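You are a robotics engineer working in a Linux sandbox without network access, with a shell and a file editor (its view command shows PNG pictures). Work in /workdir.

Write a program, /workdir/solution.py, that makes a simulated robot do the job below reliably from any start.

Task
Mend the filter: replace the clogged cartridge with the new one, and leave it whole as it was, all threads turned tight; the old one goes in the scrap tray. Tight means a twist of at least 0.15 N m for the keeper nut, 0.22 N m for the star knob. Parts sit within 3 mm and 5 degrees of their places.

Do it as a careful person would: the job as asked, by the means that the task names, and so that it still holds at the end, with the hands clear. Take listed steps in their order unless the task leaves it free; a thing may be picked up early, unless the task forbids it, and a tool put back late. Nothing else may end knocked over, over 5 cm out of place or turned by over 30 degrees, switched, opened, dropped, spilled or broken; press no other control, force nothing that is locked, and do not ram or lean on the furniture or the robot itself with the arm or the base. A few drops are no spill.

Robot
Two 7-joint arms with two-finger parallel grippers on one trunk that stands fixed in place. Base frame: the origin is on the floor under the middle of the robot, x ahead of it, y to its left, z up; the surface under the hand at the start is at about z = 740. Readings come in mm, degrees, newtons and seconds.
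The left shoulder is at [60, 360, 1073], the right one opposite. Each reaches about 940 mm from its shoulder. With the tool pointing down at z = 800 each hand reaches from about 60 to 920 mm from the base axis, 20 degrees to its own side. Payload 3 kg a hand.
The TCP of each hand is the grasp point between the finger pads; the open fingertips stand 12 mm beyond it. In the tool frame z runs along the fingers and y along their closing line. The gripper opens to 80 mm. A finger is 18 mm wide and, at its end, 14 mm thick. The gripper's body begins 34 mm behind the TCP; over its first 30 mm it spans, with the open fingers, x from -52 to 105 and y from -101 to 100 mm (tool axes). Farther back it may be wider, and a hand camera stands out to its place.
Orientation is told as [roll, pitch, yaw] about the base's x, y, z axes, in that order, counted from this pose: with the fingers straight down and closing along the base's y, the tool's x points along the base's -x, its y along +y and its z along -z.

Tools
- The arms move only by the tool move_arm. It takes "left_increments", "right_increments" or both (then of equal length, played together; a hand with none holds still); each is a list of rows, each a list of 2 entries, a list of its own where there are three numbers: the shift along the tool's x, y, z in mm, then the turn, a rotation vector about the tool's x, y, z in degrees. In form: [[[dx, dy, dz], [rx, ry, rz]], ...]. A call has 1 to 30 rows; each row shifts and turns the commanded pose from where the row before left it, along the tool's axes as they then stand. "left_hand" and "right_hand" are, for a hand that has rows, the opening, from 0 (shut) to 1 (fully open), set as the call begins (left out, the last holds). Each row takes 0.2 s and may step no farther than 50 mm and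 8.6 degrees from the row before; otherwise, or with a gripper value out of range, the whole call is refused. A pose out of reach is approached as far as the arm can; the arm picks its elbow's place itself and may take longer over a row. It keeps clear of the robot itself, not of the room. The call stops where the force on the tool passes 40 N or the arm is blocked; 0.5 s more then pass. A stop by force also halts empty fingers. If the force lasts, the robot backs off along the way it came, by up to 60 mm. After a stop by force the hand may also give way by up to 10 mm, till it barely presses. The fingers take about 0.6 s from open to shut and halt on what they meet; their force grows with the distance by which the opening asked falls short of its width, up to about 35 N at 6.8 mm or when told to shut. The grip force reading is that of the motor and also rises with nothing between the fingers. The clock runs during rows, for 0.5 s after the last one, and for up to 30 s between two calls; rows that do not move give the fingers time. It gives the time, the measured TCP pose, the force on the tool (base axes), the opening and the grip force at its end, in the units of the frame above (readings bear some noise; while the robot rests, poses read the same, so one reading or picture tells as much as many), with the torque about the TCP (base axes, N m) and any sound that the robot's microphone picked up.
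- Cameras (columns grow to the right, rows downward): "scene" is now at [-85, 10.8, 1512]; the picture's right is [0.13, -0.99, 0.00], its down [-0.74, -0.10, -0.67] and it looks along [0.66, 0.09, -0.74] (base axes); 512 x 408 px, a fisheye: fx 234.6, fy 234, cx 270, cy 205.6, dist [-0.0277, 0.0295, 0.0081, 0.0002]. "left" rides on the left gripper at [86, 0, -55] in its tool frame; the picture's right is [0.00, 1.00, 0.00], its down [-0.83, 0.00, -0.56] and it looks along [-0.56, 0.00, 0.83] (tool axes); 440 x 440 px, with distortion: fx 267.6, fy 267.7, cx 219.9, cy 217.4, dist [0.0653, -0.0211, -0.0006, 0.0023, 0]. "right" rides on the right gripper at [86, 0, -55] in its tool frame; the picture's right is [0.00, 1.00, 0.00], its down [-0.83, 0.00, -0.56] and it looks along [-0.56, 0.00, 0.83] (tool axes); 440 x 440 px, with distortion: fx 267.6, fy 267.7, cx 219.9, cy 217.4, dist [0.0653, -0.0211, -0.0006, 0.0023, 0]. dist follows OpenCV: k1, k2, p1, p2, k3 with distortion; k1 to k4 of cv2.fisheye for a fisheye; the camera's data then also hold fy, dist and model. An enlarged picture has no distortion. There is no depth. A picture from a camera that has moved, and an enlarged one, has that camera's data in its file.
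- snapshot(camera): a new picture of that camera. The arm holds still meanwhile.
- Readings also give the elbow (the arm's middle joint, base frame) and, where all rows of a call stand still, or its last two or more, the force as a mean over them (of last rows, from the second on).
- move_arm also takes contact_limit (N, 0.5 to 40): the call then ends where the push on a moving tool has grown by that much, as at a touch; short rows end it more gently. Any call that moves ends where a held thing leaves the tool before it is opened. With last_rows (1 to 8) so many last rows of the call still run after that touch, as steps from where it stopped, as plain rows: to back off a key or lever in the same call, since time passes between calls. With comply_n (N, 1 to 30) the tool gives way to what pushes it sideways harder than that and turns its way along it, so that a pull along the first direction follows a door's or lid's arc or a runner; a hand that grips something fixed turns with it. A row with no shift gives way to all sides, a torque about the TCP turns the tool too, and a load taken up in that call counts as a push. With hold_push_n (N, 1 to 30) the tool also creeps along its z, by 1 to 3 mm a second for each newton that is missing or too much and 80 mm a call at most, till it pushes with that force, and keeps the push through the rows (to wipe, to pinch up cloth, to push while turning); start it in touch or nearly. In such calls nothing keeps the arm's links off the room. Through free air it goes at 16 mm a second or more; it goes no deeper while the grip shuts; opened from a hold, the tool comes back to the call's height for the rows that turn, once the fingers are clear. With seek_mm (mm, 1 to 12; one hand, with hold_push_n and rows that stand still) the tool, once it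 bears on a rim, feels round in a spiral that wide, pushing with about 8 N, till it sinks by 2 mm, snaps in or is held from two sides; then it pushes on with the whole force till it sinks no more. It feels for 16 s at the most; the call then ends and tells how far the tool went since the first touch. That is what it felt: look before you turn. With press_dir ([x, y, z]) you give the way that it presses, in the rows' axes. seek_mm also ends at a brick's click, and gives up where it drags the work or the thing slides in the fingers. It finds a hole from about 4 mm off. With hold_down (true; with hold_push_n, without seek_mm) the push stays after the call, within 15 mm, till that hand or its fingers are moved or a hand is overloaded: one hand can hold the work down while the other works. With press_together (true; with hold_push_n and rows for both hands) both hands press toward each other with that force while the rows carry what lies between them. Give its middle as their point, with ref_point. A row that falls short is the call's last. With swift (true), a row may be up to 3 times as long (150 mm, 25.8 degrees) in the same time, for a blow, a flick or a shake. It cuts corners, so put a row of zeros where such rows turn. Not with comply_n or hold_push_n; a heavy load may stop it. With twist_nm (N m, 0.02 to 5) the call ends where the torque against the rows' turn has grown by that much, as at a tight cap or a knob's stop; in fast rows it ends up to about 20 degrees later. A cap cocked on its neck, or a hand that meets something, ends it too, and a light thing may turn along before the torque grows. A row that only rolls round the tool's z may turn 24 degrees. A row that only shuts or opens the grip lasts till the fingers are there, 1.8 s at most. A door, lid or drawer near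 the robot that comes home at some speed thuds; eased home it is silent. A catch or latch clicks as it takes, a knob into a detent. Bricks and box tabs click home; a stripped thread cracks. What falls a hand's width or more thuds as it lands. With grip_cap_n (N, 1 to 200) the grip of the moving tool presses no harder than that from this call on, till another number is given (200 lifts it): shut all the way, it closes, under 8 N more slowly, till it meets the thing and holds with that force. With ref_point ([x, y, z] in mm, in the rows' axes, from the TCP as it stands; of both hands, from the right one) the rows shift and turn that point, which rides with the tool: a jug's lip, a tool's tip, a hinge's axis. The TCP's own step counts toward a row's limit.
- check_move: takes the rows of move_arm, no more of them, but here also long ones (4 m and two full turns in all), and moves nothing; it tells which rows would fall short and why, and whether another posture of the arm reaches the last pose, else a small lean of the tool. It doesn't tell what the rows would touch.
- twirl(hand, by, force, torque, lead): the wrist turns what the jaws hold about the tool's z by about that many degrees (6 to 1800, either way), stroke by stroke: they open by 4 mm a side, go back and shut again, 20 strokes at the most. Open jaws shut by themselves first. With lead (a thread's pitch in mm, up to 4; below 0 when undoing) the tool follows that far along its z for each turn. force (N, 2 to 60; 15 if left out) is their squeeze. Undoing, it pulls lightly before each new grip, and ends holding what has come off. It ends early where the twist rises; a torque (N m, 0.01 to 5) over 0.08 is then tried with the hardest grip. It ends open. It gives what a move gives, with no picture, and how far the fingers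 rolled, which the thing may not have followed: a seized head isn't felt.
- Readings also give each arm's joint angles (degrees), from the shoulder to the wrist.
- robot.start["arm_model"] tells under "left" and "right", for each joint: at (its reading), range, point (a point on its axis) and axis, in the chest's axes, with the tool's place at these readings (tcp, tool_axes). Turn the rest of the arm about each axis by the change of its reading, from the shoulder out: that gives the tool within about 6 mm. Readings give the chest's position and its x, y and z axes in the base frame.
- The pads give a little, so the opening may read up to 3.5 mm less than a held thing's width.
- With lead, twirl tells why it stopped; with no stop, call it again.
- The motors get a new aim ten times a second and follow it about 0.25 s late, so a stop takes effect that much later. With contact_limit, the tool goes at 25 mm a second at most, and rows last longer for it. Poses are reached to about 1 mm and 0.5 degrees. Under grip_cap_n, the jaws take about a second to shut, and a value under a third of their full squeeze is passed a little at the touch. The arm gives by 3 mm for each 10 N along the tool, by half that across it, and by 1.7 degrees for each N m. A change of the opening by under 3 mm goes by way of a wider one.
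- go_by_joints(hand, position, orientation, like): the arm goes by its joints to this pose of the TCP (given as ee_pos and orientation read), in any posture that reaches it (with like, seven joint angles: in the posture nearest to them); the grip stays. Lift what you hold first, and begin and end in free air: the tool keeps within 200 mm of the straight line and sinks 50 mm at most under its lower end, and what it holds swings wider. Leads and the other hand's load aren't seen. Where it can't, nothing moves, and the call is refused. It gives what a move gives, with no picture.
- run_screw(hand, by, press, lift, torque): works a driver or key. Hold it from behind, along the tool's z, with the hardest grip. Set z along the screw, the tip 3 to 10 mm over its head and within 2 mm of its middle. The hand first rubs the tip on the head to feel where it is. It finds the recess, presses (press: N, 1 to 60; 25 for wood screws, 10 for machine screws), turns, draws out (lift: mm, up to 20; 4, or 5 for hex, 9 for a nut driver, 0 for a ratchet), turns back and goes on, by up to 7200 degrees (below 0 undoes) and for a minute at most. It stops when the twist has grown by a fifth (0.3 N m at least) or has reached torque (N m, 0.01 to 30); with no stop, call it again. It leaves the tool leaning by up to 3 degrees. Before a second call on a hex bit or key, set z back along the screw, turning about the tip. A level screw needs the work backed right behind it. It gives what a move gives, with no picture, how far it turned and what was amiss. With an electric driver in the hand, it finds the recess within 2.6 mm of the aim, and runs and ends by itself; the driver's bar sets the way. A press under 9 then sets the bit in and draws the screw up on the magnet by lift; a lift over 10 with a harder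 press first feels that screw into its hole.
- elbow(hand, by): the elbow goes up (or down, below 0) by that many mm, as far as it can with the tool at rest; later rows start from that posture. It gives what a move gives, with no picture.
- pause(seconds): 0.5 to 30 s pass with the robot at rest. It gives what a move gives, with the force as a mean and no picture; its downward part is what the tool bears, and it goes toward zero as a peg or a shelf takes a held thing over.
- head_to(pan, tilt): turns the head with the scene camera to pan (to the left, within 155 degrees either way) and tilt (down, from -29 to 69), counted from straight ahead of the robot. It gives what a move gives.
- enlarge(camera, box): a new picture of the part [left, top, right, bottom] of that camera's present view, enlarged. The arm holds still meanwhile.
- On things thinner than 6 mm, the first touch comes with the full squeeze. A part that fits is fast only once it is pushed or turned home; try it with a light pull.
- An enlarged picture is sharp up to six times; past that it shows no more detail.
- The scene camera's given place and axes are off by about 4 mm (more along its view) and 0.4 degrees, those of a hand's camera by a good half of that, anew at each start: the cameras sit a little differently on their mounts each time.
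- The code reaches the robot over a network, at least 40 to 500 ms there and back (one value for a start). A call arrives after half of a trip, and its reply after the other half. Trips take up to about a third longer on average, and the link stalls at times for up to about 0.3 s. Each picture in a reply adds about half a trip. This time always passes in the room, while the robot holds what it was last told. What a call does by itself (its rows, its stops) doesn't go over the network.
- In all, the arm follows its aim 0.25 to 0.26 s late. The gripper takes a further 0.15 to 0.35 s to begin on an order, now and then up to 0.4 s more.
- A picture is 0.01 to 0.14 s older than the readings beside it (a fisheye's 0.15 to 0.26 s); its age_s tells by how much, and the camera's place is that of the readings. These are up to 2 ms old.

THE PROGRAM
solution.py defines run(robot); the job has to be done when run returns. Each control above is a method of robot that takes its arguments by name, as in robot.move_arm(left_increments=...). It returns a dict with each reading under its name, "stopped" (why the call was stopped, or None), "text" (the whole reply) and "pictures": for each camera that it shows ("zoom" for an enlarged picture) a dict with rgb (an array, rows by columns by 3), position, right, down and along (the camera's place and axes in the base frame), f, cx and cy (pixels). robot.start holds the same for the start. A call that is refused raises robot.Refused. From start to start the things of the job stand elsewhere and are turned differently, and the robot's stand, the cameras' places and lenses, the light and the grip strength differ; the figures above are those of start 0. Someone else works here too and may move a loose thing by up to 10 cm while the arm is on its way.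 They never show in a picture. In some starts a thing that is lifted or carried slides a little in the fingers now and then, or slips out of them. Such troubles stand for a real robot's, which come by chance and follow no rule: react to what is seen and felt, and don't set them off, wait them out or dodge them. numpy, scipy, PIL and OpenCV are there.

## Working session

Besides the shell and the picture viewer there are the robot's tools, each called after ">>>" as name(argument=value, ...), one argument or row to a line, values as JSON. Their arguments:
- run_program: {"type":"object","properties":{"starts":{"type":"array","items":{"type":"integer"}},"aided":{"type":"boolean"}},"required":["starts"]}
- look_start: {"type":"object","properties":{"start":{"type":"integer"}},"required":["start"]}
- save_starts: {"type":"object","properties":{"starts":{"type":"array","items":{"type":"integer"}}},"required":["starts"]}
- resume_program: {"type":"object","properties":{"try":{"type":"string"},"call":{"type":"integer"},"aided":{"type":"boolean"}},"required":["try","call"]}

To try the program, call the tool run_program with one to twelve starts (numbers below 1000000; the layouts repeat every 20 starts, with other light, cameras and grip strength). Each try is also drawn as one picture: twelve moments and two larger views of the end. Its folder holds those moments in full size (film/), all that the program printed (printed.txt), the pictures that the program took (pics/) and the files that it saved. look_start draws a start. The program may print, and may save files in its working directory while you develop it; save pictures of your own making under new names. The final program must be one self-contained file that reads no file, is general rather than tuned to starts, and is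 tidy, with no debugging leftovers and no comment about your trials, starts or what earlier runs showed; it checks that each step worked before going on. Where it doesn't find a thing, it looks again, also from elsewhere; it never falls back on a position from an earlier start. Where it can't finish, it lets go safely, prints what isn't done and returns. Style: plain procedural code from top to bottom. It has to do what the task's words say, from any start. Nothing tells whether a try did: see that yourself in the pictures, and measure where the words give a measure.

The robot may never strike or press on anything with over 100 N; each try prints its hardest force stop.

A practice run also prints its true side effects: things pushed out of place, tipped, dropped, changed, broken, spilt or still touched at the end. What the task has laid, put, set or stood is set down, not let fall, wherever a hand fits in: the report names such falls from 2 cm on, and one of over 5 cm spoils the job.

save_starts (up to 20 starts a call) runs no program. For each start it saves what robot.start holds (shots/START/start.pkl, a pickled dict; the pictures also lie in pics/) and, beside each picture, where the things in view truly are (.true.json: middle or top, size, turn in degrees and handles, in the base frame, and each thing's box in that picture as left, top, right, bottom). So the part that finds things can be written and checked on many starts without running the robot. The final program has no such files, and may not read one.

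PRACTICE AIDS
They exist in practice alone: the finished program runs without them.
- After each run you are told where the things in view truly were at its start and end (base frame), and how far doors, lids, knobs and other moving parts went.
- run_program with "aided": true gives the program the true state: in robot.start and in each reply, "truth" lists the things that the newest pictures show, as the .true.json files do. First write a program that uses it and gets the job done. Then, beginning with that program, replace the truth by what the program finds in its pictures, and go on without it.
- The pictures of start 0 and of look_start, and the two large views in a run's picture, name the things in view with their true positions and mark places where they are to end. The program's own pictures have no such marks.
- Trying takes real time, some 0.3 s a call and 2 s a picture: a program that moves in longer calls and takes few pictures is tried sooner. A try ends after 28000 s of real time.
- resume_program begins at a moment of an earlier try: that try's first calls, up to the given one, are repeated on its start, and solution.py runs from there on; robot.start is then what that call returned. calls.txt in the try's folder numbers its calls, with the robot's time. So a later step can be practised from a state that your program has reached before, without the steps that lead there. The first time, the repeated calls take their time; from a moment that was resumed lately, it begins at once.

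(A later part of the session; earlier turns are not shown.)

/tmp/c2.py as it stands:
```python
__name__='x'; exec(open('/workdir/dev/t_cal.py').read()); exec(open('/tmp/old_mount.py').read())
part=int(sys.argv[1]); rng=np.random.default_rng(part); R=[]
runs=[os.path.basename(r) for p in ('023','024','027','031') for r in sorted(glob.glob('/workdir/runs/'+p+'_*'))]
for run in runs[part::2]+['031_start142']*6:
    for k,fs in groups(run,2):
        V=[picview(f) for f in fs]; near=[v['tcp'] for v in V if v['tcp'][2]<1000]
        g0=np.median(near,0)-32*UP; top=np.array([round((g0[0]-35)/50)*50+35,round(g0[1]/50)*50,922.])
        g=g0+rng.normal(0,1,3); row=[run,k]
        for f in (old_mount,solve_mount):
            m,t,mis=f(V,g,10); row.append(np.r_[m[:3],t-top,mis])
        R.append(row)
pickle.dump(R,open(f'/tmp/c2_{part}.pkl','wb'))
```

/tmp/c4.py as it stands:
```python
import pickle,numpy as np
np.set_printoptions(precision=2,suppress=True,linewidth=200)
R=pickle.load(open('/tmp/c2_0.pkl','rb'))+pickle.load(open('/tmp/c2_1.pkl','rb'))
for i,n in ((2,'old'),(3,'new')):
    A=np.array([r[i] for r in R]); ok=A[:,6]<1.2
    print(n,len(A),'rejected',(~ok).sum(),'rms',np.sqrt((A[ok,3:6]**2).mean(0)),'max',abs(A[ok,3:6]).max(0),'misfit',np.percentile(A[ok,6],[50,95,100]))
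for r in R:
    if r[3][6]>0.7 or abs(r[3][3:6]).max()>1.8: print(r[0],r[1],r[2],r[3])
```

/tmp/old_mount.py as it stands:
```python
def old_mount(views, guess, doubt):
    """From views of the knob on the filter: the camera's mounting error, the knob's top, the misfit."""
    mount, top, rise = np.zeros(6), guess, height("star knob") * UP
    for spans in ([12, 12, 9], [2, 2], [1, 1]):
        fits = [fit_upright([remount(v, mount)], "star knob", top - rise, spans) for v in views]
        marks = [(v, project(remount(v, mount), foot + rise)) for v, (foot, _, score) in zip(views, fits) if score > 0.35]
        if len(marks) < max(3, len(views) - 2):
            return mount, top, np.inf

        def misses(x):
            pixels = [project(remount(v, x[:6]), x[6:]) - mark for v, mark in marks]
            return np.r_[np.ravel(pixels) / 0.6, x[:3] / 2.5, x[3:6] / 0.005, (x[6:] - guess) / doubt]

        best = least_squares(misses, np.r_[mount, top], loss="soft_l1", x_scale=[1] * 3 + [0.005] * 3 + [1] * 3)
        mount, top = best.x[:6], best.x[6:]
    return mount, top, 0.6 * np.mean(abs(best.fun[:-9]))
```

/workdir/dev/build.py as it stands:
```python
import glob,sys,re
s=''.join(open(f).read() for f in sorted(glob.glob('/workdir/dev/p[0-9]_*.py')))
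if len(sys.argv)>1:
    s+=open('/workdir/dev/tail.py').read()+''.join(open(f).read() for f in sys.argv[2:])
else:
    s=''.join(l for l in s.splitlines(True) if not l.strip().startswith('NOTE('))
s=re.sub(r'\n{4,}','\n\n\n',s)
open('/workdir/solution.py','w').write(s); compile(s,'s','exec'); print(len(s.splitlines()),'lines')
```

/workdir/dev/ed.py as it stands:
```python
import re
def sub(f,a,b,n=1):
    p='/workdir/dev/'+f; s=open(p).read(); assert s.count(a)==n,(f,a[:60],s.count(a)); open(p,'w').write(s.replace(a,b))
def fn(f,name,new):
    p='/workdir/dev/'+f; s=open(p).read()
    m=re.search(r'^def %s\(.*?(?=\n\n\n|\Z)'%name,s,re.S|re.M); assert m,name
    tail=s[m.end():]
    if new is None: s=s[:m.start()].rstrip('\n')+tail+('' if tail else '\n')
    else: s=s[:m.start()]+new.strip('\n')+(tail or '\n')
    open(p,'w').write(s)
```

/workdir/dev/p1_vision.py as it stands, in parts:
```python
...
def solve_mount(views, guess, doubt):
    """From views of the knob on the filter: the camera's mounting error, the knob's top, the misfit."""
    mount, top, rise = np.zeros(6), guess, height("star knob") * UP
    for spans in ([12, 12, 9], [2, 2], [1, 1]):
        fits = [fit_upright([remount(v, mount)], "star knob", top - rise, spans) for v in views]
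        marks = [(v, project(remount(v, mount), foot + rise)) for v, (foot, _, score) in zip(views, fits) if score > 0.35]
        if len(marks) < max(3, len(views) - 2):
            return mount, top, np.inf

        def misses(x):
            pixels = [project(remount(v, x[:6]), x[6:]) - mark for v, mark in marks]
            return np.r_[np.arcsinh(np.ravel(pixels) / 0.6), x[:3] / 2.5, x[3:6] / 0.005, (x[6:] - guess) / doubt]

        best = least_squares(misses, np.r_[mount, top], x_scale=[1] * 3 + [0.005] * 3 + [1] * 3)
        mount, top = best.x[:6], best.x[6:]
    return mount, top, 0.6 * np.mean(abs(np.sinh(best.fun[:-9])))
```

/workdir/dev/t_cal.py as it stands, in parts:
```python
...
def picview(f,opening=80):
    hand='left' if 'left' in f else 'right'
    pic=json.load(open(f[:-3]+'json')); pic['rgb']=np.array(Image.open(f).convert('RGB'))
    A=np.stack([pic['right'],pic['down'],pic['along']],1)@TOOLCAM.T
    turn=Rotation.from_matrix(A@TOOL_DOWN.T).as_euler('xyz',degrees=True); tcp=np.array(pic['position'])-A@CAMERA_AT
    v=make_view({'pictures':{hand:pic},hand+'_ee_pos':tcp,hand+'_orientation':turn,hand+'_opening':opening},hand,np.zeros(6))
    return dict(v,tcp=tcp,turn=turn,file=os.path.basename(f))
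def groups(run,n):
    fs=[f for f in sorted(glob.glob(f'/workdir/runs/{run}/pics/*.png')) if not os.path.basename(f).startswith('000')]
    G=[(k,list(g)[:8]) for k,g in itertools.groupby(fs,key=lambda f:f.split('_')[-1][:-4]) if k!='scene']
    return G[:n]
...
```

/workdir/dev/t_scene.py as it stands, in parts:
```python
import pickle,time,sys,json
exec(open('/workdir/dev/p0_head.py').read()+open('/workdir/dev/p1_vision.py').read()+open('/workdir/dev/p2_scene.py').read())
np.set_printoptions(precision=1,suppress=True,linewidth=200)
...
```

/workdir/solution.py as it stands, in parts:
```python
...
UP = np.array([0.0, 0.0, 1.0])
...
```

```bash
cd /workdir && python3 - <<'E'
exec(open('dev/ed.py').read())
sub('p1_vision.py','return np.r_[np.arcsinh(np.ravel(pixels) / 0.6), x[:3]','return np.r_[2 * np.arcsinh(np.ravel(pixels) / 0.6), x[:3]')
sub('p1_vision.py','np.sinh(best.fun[:-9])','np.sinh(best.fun[:-9] / 2)')
E
export OMP_NUM_THREADS=1; python3 /tmp/c2.py 0 & python3 /tmp/c2.py 1; wait; python3 /tmp/c4.py
```

```text
old 104 rejected 4 rms [0.5  0.5  0.85] max [1.33 1.46 2.08] misfit [0.29 0.47 0.79]
new 104 rejected 0 rms [0.56 0.5  0.61] max [2.85 1.33 1.98] misfit [0.26 0.39 0.49]
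031_start145 right [ 0.1  -1.16 -4.74  0.01  0.42  2.08  0.26] [-0.08 -1.92 -5.47 -0.01  0.38  1.98  0.21]
024_start111 right [0.22 0.44 1.69 1.33 0.59 1.63 0.79] [ 1.98  0.63  2.65  2.85 -0.52  0.05  0.43]
```

```bash
cd /workdir && cat > /tmp/c2.py <<'E'
__name__='x'; exec(open('/workdir/dev/t_cal.py').read()); exec(open('/tmp/old_mount.py').read())
part=int(sys.argv[1]); rng=np.random.default_rng(part+5); R=[]
runs=[os.path.basename(r) for p in ('023','024','027','031') for r in sorted(glob.glob('/workdir/runs/'+p+'_*'))]
for run in runs[part::2]+['031_start142']*4:
    V={k:[picview(f) for f in fs] for k,fs in groups(run,2)}; far,near=V
    g0=np.median([v['tcp'] for v in V[near] if v['tcp'][2]<1000],0)-32*UP; top=np.array([round((g0[0]-35)/50)*50+35,round(g0[1]/50)*50,922.])
    g=g0+rng.normal(0,1,3); rows={k:[run,k] for k in V}
    for f in (old_mount,solve_mount):
        t=g
        for k,d in ((near,10),(far,1)):
            m,t,mis=f(V[k],t,d); rows[k].append(np.r_[m[:3],t-top,mis])
    R+=rows.values()
pickle.dump(R,open(f'/tmp/c2_{part}.pkl','wb'))
E
export OMP_NUM_THREADS=1; python3 /tmp/c2.py 0 & python3 /tmp/c2.py 1; wait; python3 /tmp/c4.py; python3 dev/build.py && cp solution.py dev/cand_032.py && diff solution.py dev/good_026.py
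```

```text
old 96 rejected 3 rms [0.48 0.51 0.67] max [1.11 1.26 1.89] misfit [0.3  0.48 0.66]
new 96 rejected 0 rms [0.48 0.51 0.58] max [1.1  1.3  1.62] misfit [0.25 0.4  0.66]
1495 lines
329c329
<             return np.r_[2 * np.arcsinh(np.ravel(pixels) / 0.6), x[:3] / 2.5, x[3:6] / 0.005, (x[6:] - guess) / doubt]
---
>             return np.r_[np.ravel(pixels) / 0.6, x[:3] / 2.5, x[3:6] / 0.005, (x[6:] - guess) / doubt]
331c331
<         best = least_squares(misses, np.r_[mount, top], x_scale=[1] * 3 + [0.005] * 3 + [1] * 3)
---
>         best = least_squares(misses, np.r_[mount, top], loss="soft_l1", x_scale=[1] * 3 + [0.005] * 3 + [1] * 3)
333c333
<     return mount, top, 0.6 * np.mean(abs(np.sinh(best.fun[:-9] / 2)))
---
>     return mount, top, 0.6 * np.mean(abs(best.fun[:-9]))
```

>>> run_program(
  starts=[151,152,153,154,155,156,157,158,159,160],
)

```text
start 151: the program ran to its end; ended at 1698 s after 693 calls; force stops 0; side effects: none; picture: runs/032_start151/film.png
truly, at the start (base frame, mm): new cartridge middle [592.0, 263.0, 765.0], turned -52.0 degrees; carbon block middle [735.0, 100.0, 838.0], turned -90.0 degrees; filter bowl middle [735.0, 100.0, 833.0], turned -90.0 degrees; sealing collar middle [735.0, 100.0, 901.0], turned -90.0 degrees; star knob middle [735.0, 100.0, 914.0], turned -90.0 degrees; clogged cartridge middle [735.0, 100.0, 795.0], turned -90.0 degrees; scrap top [750.0, -170.0, 744.0], turned -90.0 degrees
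truly, at the end (base frame, mm): new cartridge middle [735.0, 100.0, 795.0], turned -53.0 degrees; carbon block middle [735.0, 100.0, 838.0], turned -91.0 degrees; filter bowl middle [735.0, 99.0, 833.0], turned -119.0 degrees; star knob middle [735.0, 100.0, 914.0], turned -84.0 degrees; clogged cartridge middle [751.0, -185.0, 769.0], turned -82.0 degrees; scrap top [750.0, -170.0, 744.0], turned -90.0 degrees
The keeper nut is tight: 0.35 N m.
The star knob is tight: 0.40 N m.
The filter is whole and tight, with the new cartridge; the clogged one is in the tray.

start 152: the program ran to its end; ended at 1480 s after 704 calls; force stops 0; side effects: none; picture: runs/032_start152/film.png
truly, at the start (base frame, mm): new cartridge middle [641.0, 89.0, 765.0], turned -87.0 degrees; carbon block middle [685.0, 0.0, 838.0], turned -90.0 degrees; filter bowl middle [685.0, 0.0, 833.0], turned -90.0 degrees; sealing collar middle [685.0, 0.0, 901.0], turned -90.0 degrees; keeper nut middle [685.0, 0.0, 863.0], turned -90.0 degrees; star knob middle [685.0, 0.0, 914.0], turned -90.0 degrees; clogged cartridge middle [685.0, 0.0, 795.0], turned -90.0 degrees; scrap top [700.0, -270.0, 744.0], turned -90.0 degrees; scrap tray middle [700.0, -270.0, 752.0], turned -90.0 degrees
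truly, at the end (base frame, mm): new cartridge middle [686.0, 1.0, 795.0], turned -87.0 degrees; carbon block middle [685.0, 0.0, 838.0], turned -90.0 degrees; filter bowl middle [685.0, -1.0, 833.0], turned -114.0 degrees; star knob middle [685.0, 0.0, 914.0], turned -105.0 degrees; clogged cartridge middle [700.0, -284.0, 769.0], turned -83.0 degrees; scrap top [700.0, -270.0, 744.0], turned -90.0 degrees
The keeper nut is tight: 0.33 N m.
The star knob is tight: 0.41 N m.
The filter is whole and tight, with the new cartridge; the clogged one is in the tray.

start 153: the program ran to its end; ended at 1435 s after 604 calls; force stops 0; side effects: none; picture: runs/032_start153/film.png
truly, at the start (base frame, mm): new cartridge middle [559.0, 68.0, 765.0], turned -168.0 degrees; carbon block middle [685.0, 100.0, 838.0], turned -90.0 degrees; filter bowl middle [685.0, 100.0, 833.0], turned -90.0 degrees; sealing collar middle [685.0, 100.0, 901.0], turned -90.0 degrees; star knob middle [685.0, 100.0, 914.0], turned -90.0 degrees; clogged cartridge middle [685.0, 100.0, 795.0], turned -90.0 degrees; scrap top [700.0, -170.0, 744.0], turned -90.0 degrees; scrap tray middle [700.0, -170.0, 752.0], turned -90.0 degrees; leaflet middle [893.0, 405.0, 873.0], turned -78.0 degrees
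truly, at the end (base frame, mm): new cartridge middle [685.0, 101.0, 795.0], turned -170.0 degrees; carbon block middle [686.0, 100.0, 838.0], turned -91.0 degrees; filter bowl middle [685.0, 99.0, 833.0], turned -119.0 degrees; star knob middle [685.0, 100.0, 914.0], turned -109.0 degrees; clogged cartridge middle [699.0, -185.0, 769.0], turned -88.0 degrees; scrap top [700.0, -170.0, 744.0], turned -90.0 degrees
The keeper nut is tight: 0.43 N m.
The star knob is tight: 0.39 N m.
The filter is whole and tight, with the new cartridge; the clogged one is in the tray.

start 154: the program ran to its end; ended at 1389 s after 608 calls; force stops 0; side effects: none; picture: runs/032_start154/film.png
truly, at the start (base frame, mm): new cartridge middle [485.0, 120.0, 765.0], turned -49.0 degrees; carbon block middle [685.0, 50.0, 838.0], turned -90.0 degrees; filter bowl middle [685.0, 50.0, 833.0], turned -90.0 degrees; sealing collar middle [685.0, 50.0, 901.0], turned -90.0 degrees; star knob middle [685.0, 50.0, 914.0], turned -90.0 degrees; clogged cartridge middle [685.0, 50.0, 795.0], turned -90.0 degrees; scrap top [700.0, -220.0, 744.0], turned -90.0 degrees; scrap tray middle [700.0, -220.0, 752.0], turned -90.0 degrees
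truly, at the end (base frame, mm): new cartridge middle [685.0, 49.0, 795.0], turned -51.0 degrees; carbon block middle [685.0, 51.0, 838.0], turned -91.0 degrees; filter bowl middle [686.0, 50.0, 833.0], turned -121.0 degrees; star knob middle [685.0, 50.0, 914.0], turned -86.0 degrees; clogged cartridge middle [706.0, -233.0, 769.0], turned -84.0 degrees; scrap top [700.0, -220.0, 744.0], turned -90.0 degrees
The keeper nut is tight: 0.33 N m.
The star knob is tight: 0.41 N m.
The filter is whole and tight, with the new cartridge; the clogged one is in the tray.

start 155: the program ran to its end; ended at 1445 s after 619 calls; force stops 0; side effects: none; picture: runs/032_start155/film.png
truly, at the start (base frame, mm): new cartridge middle [705.0, 145.0, 765.0], turned -46.0 degrees; carbon block middle [685.0, 0.0, 838.0], turned -90.0 degrees; filter bowl middle [685.0, 0.0, 833.0], turned -90.0 degrees; sealing collar middle [685.0, 0.0, 901.0], turned -90.0 degrees; star knob middle [685.0, 0.0, 914.0], turned -90.0 degrees; clogged cartridge middle [685.0, 0.0, 795.0], turned -90.0 degrees; scrap top [700.0, -270.0, 744.0], turned -90.0 degrees; leaflet middle [892.0, 286.0, 873.0], turned -90.0 degrees; scrap tray middle [700.0, -270.0, 752.0], turned -90.0 degrees
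truly, at the end (base frame, mm): new cartridge middle [685.0, 1.0, 795.0], turned -46.0 degrees; carbon block middle [685.0, 1.0, 838.0], turned -91.0 degrees; filter bowl middle [686.0, 0.0, 833.0], turned -116.0 degrees; star knob middle [685.0, 0.0, 914.0], turned -90.0 degrees; clogged cartridge middle [702.0, -286.0, 769.0], turned -83.0 degrees; scrap top [700.0, -270.0, 744.0], turned -90.0 degrees
The keeper nut is tight: 0.31 N m.
The star knob is tight: 0.38 N m.
The filter is whole and tight, with the new cartridge; the clogged one is in the tray.

start 156: the program ran to its end; ended at 1470 s after 661 calls; force stops 0; side effects: none; picture: runs/032_start156/film.png
truly, at the start (base frame, mm): new cartridge middle [652.0, 225.0, 765.0], turned -97.0 degrees; carbon block middle [685.0, 100.0, 838.0], turned -90.0 degrees; filter bowl middle [685.0, 100.0, 833.0], turned -90.0 degrees; sealing collar middle [685.0, 100.0, 901.0], turned -90.0 degrees; star knob middle [685.0, 100.0, 914.0], turned -90.0 degrees; clogged cartridge middle [685.0, 100.0, 795.0], turned -90.0 degrees; scrap top [700.0, -170.0, 744.0], turned -90.0 degrees; scrap tray middle [700.0, -170.0, 752.0], turned -90.0 degrees
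truly, at the end (base frame, mm): new cartridge middle [684.0, 100.0, 795.0], turned -98.0 degrees; carbon block middle [685.0, 101.0, 838.0], turned -90.0 degrees; filter bowl middle [686.0, 100.0, 833.0], turned -120.0 degrees; star knob middle [685.0, 100.0, 914.0], turned -108.0 degrees; clogged cartridge middle [701.0, -182.0, 769.0], turned -82.0 degrees; scrap top [700.0, -170.0, 744.0], turned -90.0 degrees
The keeper nut is tight: 0.41 N m.
The star knob is tight: 0.45 N m.
The filter is whole and tight, with the new cartridge; the clogged one is in the tray.

start 157: the program ran to its end; ended at 1787 s after 850 calls; force stops 0; side effects: rf scrap was pushed out of place; picture: runs/032_start157/film.png
truly, at the start (base frame, mm): new cartridge middle [643.0, 246.0, 765.0], turned 127.0 degrees; carbon block middle [635.0, 100.0, 838.0], turned -90.0 degrees; filter bowl middle [635.0, 100.0, 833.0], turned -90.0 degrees; sealing collar middle [635.0, 100.0, 901.0], turned -90.0 degrees; star knob middle [635.0, 100.0, 914.0], turned -90.0 degrees; clogged cartridge middle [635.0, 100.0, 795.0], turned -90.0 degrees; scrap top [650.0, -170.0, 744.0], turned -90.0 degrees
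truly, at the end (base frame, mm): new cartridge middle [635.0, 100.0, 795.0], turned 127.0 degrees; carbon block middle [635.0, 100.0, 838.0], turned -68.0 degrees; filter bowl middle [636.0, 101.0, 833.0], turned -129.0 degrees; star knob middle [635.0, 100.0, 914.0], turned -87.0 degrees; clogged cartridge middle [501.0, -179.0, 769.0], turned -20.0 degrees; scrap top [497.0, -165.0, 744.0], turned -79.0 degrees
Setback: the carbon block slipped out of the fingers.
Setback: the carbon block slipped out of the fingers.
Setback: the clogged cartridge slipped out of the fingers.
Setback: the right arm met something on its way down.
Setback: the right arm met something on its way down.
The keeper nut is tight: 0.43 N m.
The star knob is tight: 0.39 N m.
The filter is whole and tight, with the new cartridge; the clogged one is in the tray.

start 158: the program ran to its end; ended at 1431 s after 624 calls; force stops 0; side effects: none; picture: runs/032_start158/film.png
truly, at the start (base frame, mm): new cartridge middle [655.0, 167.0, 765.0], turned 40.0 degrees; carbon block middle [685.0, 0.0, 838.0], turned -90.0 degrees; filter bowl middle [685.0, 0.0, 833.0], turned -90.0 degrees; sealing collar middle [685.0, 0.0, 901.0], turned -90.0 degrees; star knob middle [685.0, 0.0, 914.0], turned -90.0 degrees; clogged cartridge middle [685.0, 0.0, 795.0], turned -90.0 degrees; scrap top [700.0, -270.0, 744.0], turned -90.0 degrees; scrap tray middle [700.0, -270.0, 752.0], turned -90.0 degrees
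truly, at the end (base frame, mm): new cartridge middle [684.0, -1.0, 795.0], turned 39.0 degrees; carbon block middle [686.0, 1.0, 838.0], turned -91.0 degrees; filter bowl middle [685.0, 0.0, 833.0], turned -117.0 degrees; star knob middle [685.0, 0.0, 914.0], turned -87.0 degrees; clogged cartridge middle [706.0, -289.0, 769.0], turned -76.0 degrees; scrap top [700.0, -270.0, 744.0], turned -90.0 degrees
The keeper nut is tight: 0.31 N m.
The star knob is tight: 0.43 N m.
The filter is whole and tight, with the new cartridge; the clogged one is in the tray.

start 159: the program ran to its end; ended at 1476 s after 674 calls; force stops 0; side effects: none; picture: runs/032_start159/film.png
truly, at the start (base frame, mm): new cartridge middle [545.0, 196.0, 765.0], turned 142.0 degrees; carbon block middle [635.0, -50.0, 838.0], turned -90.0 degrees; filter bowl middle [635.0, -50.0, 833.0], turned -90.0 degrees; sealing collar middle [635.0, -50.0, 901.0], turned -90.0 degrees; star knob middle [635.0, -50.0, 914.0], turned -90.0 degrees; clogged cartridge middle [635.0, -50.0, 795.0], turned -90.0 degrees; scrap top [650.0, -320.0, 744.0], turned -90.0 degrees; leaflet middle [852.0, 270.0, 873.0], turned -78.0 degrees; scrap tray middle [650.0, -320.0, 752.0], turned -90.0 degrees
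truly, at the end (base frame, mm): new cartridge middle [635.0, -50.0, 795.0], turned 138.0 degrees; carbon block middle [636.0, -50.0, 838.0], turned -91.0 degrees; filter bowl middle [636.0, -50.0, 833.0], turned -112.0 degrees; sealing collar middle [634.0, -49.0, 901.0], turned -89.0 degrees; star knob middle [635.0, -50.0, 914.0], turned -83.0 degrees; clogged cartridge middle [649.0, -335.0, 769.0], turned -83.0 degrees; scrap top [650.0, -320.0, 744.0], turned -90.0 degrees
Setback: the filter bowl slipped out of the fingers.
Setback: the keeper nut slipped out of the fingers.
Setback: the keeper nut slipped out of the fingers.
The keeper nut is tight: 0.33 N m.
The star knob is tight: 0.40 N m.
The filter is whole and tight, with the new cartridge; the clogged one is in the tray.

start 160: the program ran to its end; ended at 1473 s after 634 calls; force stops 0; side effects: none; picture: runs/032_start160/film.png
truly, at the start (base frame, mm): new cartridge middle [655.0, 234.0, 765.0], turned 123.0 degrees; carbon block middle [685.0, 0.0, 838.0], turned -90.0 degrees; filter bowl middle [685.0, 0.0, 833.0], turned -90.0 degrees; sealing collar middle [685.0, 0.0, 901.0], turned -90.0 degrees; star knob middle [685.0, 0.0, 914.0], turned -90.0 degrees; clogged cartridge middle [685.0, 0.0, 795.0], turned -90.0 degrees; scrap top [700.0, -270.0, 744.0], turned -90.0 degrees; scrap tray middle [700.0, -270.0, 752.0], turned -90.0 degrees
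truly, at the end (base frame, mm): new cartridge middle [685.0, 0.0, 795.0], turned 123.0 degrees; carbon block middle [685.0, 0.0, 838.0], turned -90.0 degrees; filter bowl middle [686.0, 0.0, 833.0], turned -114.0 degrees; star knob middle [685.0, 0.0, 914.0], turned -93.0 degrees; clogged cartridge middle [702.0, -285.0, 769.0], turned -83.0 degrees; scrap top [700.0, -270.0, 744.0], turned -90.0 degrees
The keeper nut is tight: 0.36 N m.
The star knob is tight: 0.43 N m.
The filter is whole and tight, with the new cartridge; the clogged one is in the tray.
```

```bash
cd /workdir; ls runs | tail -15; ls runs/032_start157; cat runs/032_start157/printed.txt; cat runs/032_start157/calls.txt | cut -c1-200 | tail -260 | head -150
```

```text
031_start146
031_start147
031_start148
031_start149
031_start150
032_start151
032_start152
032_start153
032_start154
032_start155
032_start156
032_start157
032_start158
032_start159
032_start160
calls.txt
film
film.png
pics
printed.txt
solution.py
Setback: the carbon block slipped out of the fingers.
Setback: the carbon block slipped out of the fingers.
Setback: the clogged cartridge slipped out of the fingers.
Setback: the right arm met something on its way down.
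Setback: the right arm met something on its way down.
The keeper nut is tight: 0.43 N m.
The star knob is tight: 0.39 N m.
The filter is whole and tight, with the new cartridge; the clogged one is in the tray.
591 1153.1 s check_move
592 1153.3 s check_move
593 1156.0 s move_arm
594 1161.4 s move_arm
595 1166.1 s move_arm
596 1167.2 s move_arm
597 1172.7 s move_arm
598 1177.8 s move_arm
599 1183.3 s move_arm
600 1187.8 s move_arm
601 1193.5 s move_arm
602 1198.1 s move_arm
603 1199.2 s move_arm
604 1204.7 s move_arm
605 1209.6 s move_arm
606 1215.1 s move_arm
607 1220.6 s move_arm
608 1226.1 s move_arm
609 1231.0 s move_arm
610 1236.5 s move_arm
611 1241.1 s move_arm
612 1246.6 s move_arm
613 1251.9 s move_arm
614 1257.4 s move_arm
615 1262.5 s move_arm
616 1267.9 s move_arm
617 1272.4 s move_arm
618 1277.9 s move_arm
619 1283.0 s move_arm
620 1284.0 s move_arm
621 1289.5 s move_arm
622 1294.2 s move_arm
623 1295.3 s move_arm
624 1300.8 s move_arm
625 1306.3 s move_arm
626 1311.7 s move_arm
627 1317.0 s move_arm
628 1322.7 s move_arm
629 1327.4 s move_arm
630 1333.6 s move_arm
631 1339.5 s move_arm
632 1344.9 s move_arm
633 1349.6 s move_arm
634 1355.1 s move_arm
635 1360.0 s move_arm
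636 1365.5 s move_arm
637 1370.5 s move_arm
638 1376.0 s move_arm
639 1380.5 s move_arm
640 1386.0 s move_arm
641 1391.5 s move_arm
642 1396.9 s move_arm
643 1401.6 s move_arm
644 1407.1 s move_arm
645 1411.8 s move_arm
646 1412.8 s move_arm
647 1415.5 s move_arm
648 1416.8 s move_arm
649 1418.5 s move_arm
650 1419.9 s move_arm
651 1421.0 s move_arm
652 1422.2 s pause
653 1423.3 s pause
654 1424.5 s pause
655 1425.6 s move_arm
656 1426.7 s pause
657 1427.9 s pause
658 1429.1 s pause
659 1430.2 s move_arm
660 1431.4 s pause
661 1432.5 s pause
662 1433.7 s pause
663 1434.8 s move_arm
664 1435.9 s pause
665 1437.1 s pause
666 1438.3 s pause
667 1439.3 s move_arm
668 1440.5 s pause
669 1441.7 s pause
670 1442.8 s pause
671 1443.9 s move_arm
672 1445.1 s pause
673 1446.3 s pause
674 1447.5 s pause
675 1448.5 s move_arm
676 1449.7 s pause
677 1450.9 s pause
678 1452.0 s pause
679 1453.1 s move_arm
680 1454.3 s pause
681 1455.4 s pause
682 1456.6 s pause
683 1457.6 s move_arm
684 1459.5 s move_arm
685 1460.8 s move_arm
686 1463.1 s move_arm
687 1464.8 s move_arm
688 1466.4 s move_arm
689 1466.6 s check_move
690 1471.1 s move_arm
691 1472.0 s go_by_joints
692 1472.1 s check_move
693 1474.6 s move_arm
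694 1474.8 s check_move
695 1474.9 s snapshot
696 1478.1 s move_arm
697 1480.2 s move_arm
698 1481.7 s move_arm
699 1481.8 s snapshot
700 1484.0 s move_arm
701 1484.2 s check_move
702 1488.3 s move_arm
703 1488.5 s snapshot
704 1489.0 s check_move
705 1491.0 s move_arm
706 1492.6 s move_arm
707 1493.7 s move_arm
708 1494.8 s move_arm
709 1497.9 s move_arm
710 1500.9 s move_arm
711 1504.2 s move_arm
712 1507.3 s move_arm
713 1508.7 s move_arm
714 1510.4 s move_arm
715 1511.7 s move_arm
716 1513.4 s move_arm
717 1514.5 s move_arm
718 1516.0 s move_arm
719 1516.2 s check_move
720 1517.3 s move_arm
721 1520.2 s move_arm
722 1520.3 s check_move
723 1520.5 s snapshot
724 1523.1 s move_arm
725 1525.1 s move_arm
726 1526.6 s move_arm
727 1526.8 s snapshot
728 1528.9 s move_arm
729 1529.0 s check_move
730 1532.3 s move_arm
731 1532.5 s snapshot
732 1532.8 s check_move
733 1534.7 s move_arm
734 1535.8 s move_arm
735 1536.9 s move_arm
736 1538.0 s move_arm
737 1540.9 s move_arm
738 1542.4 s move_arm
739 1544.0 s move_arm
740 1545.3 s move_arm
```

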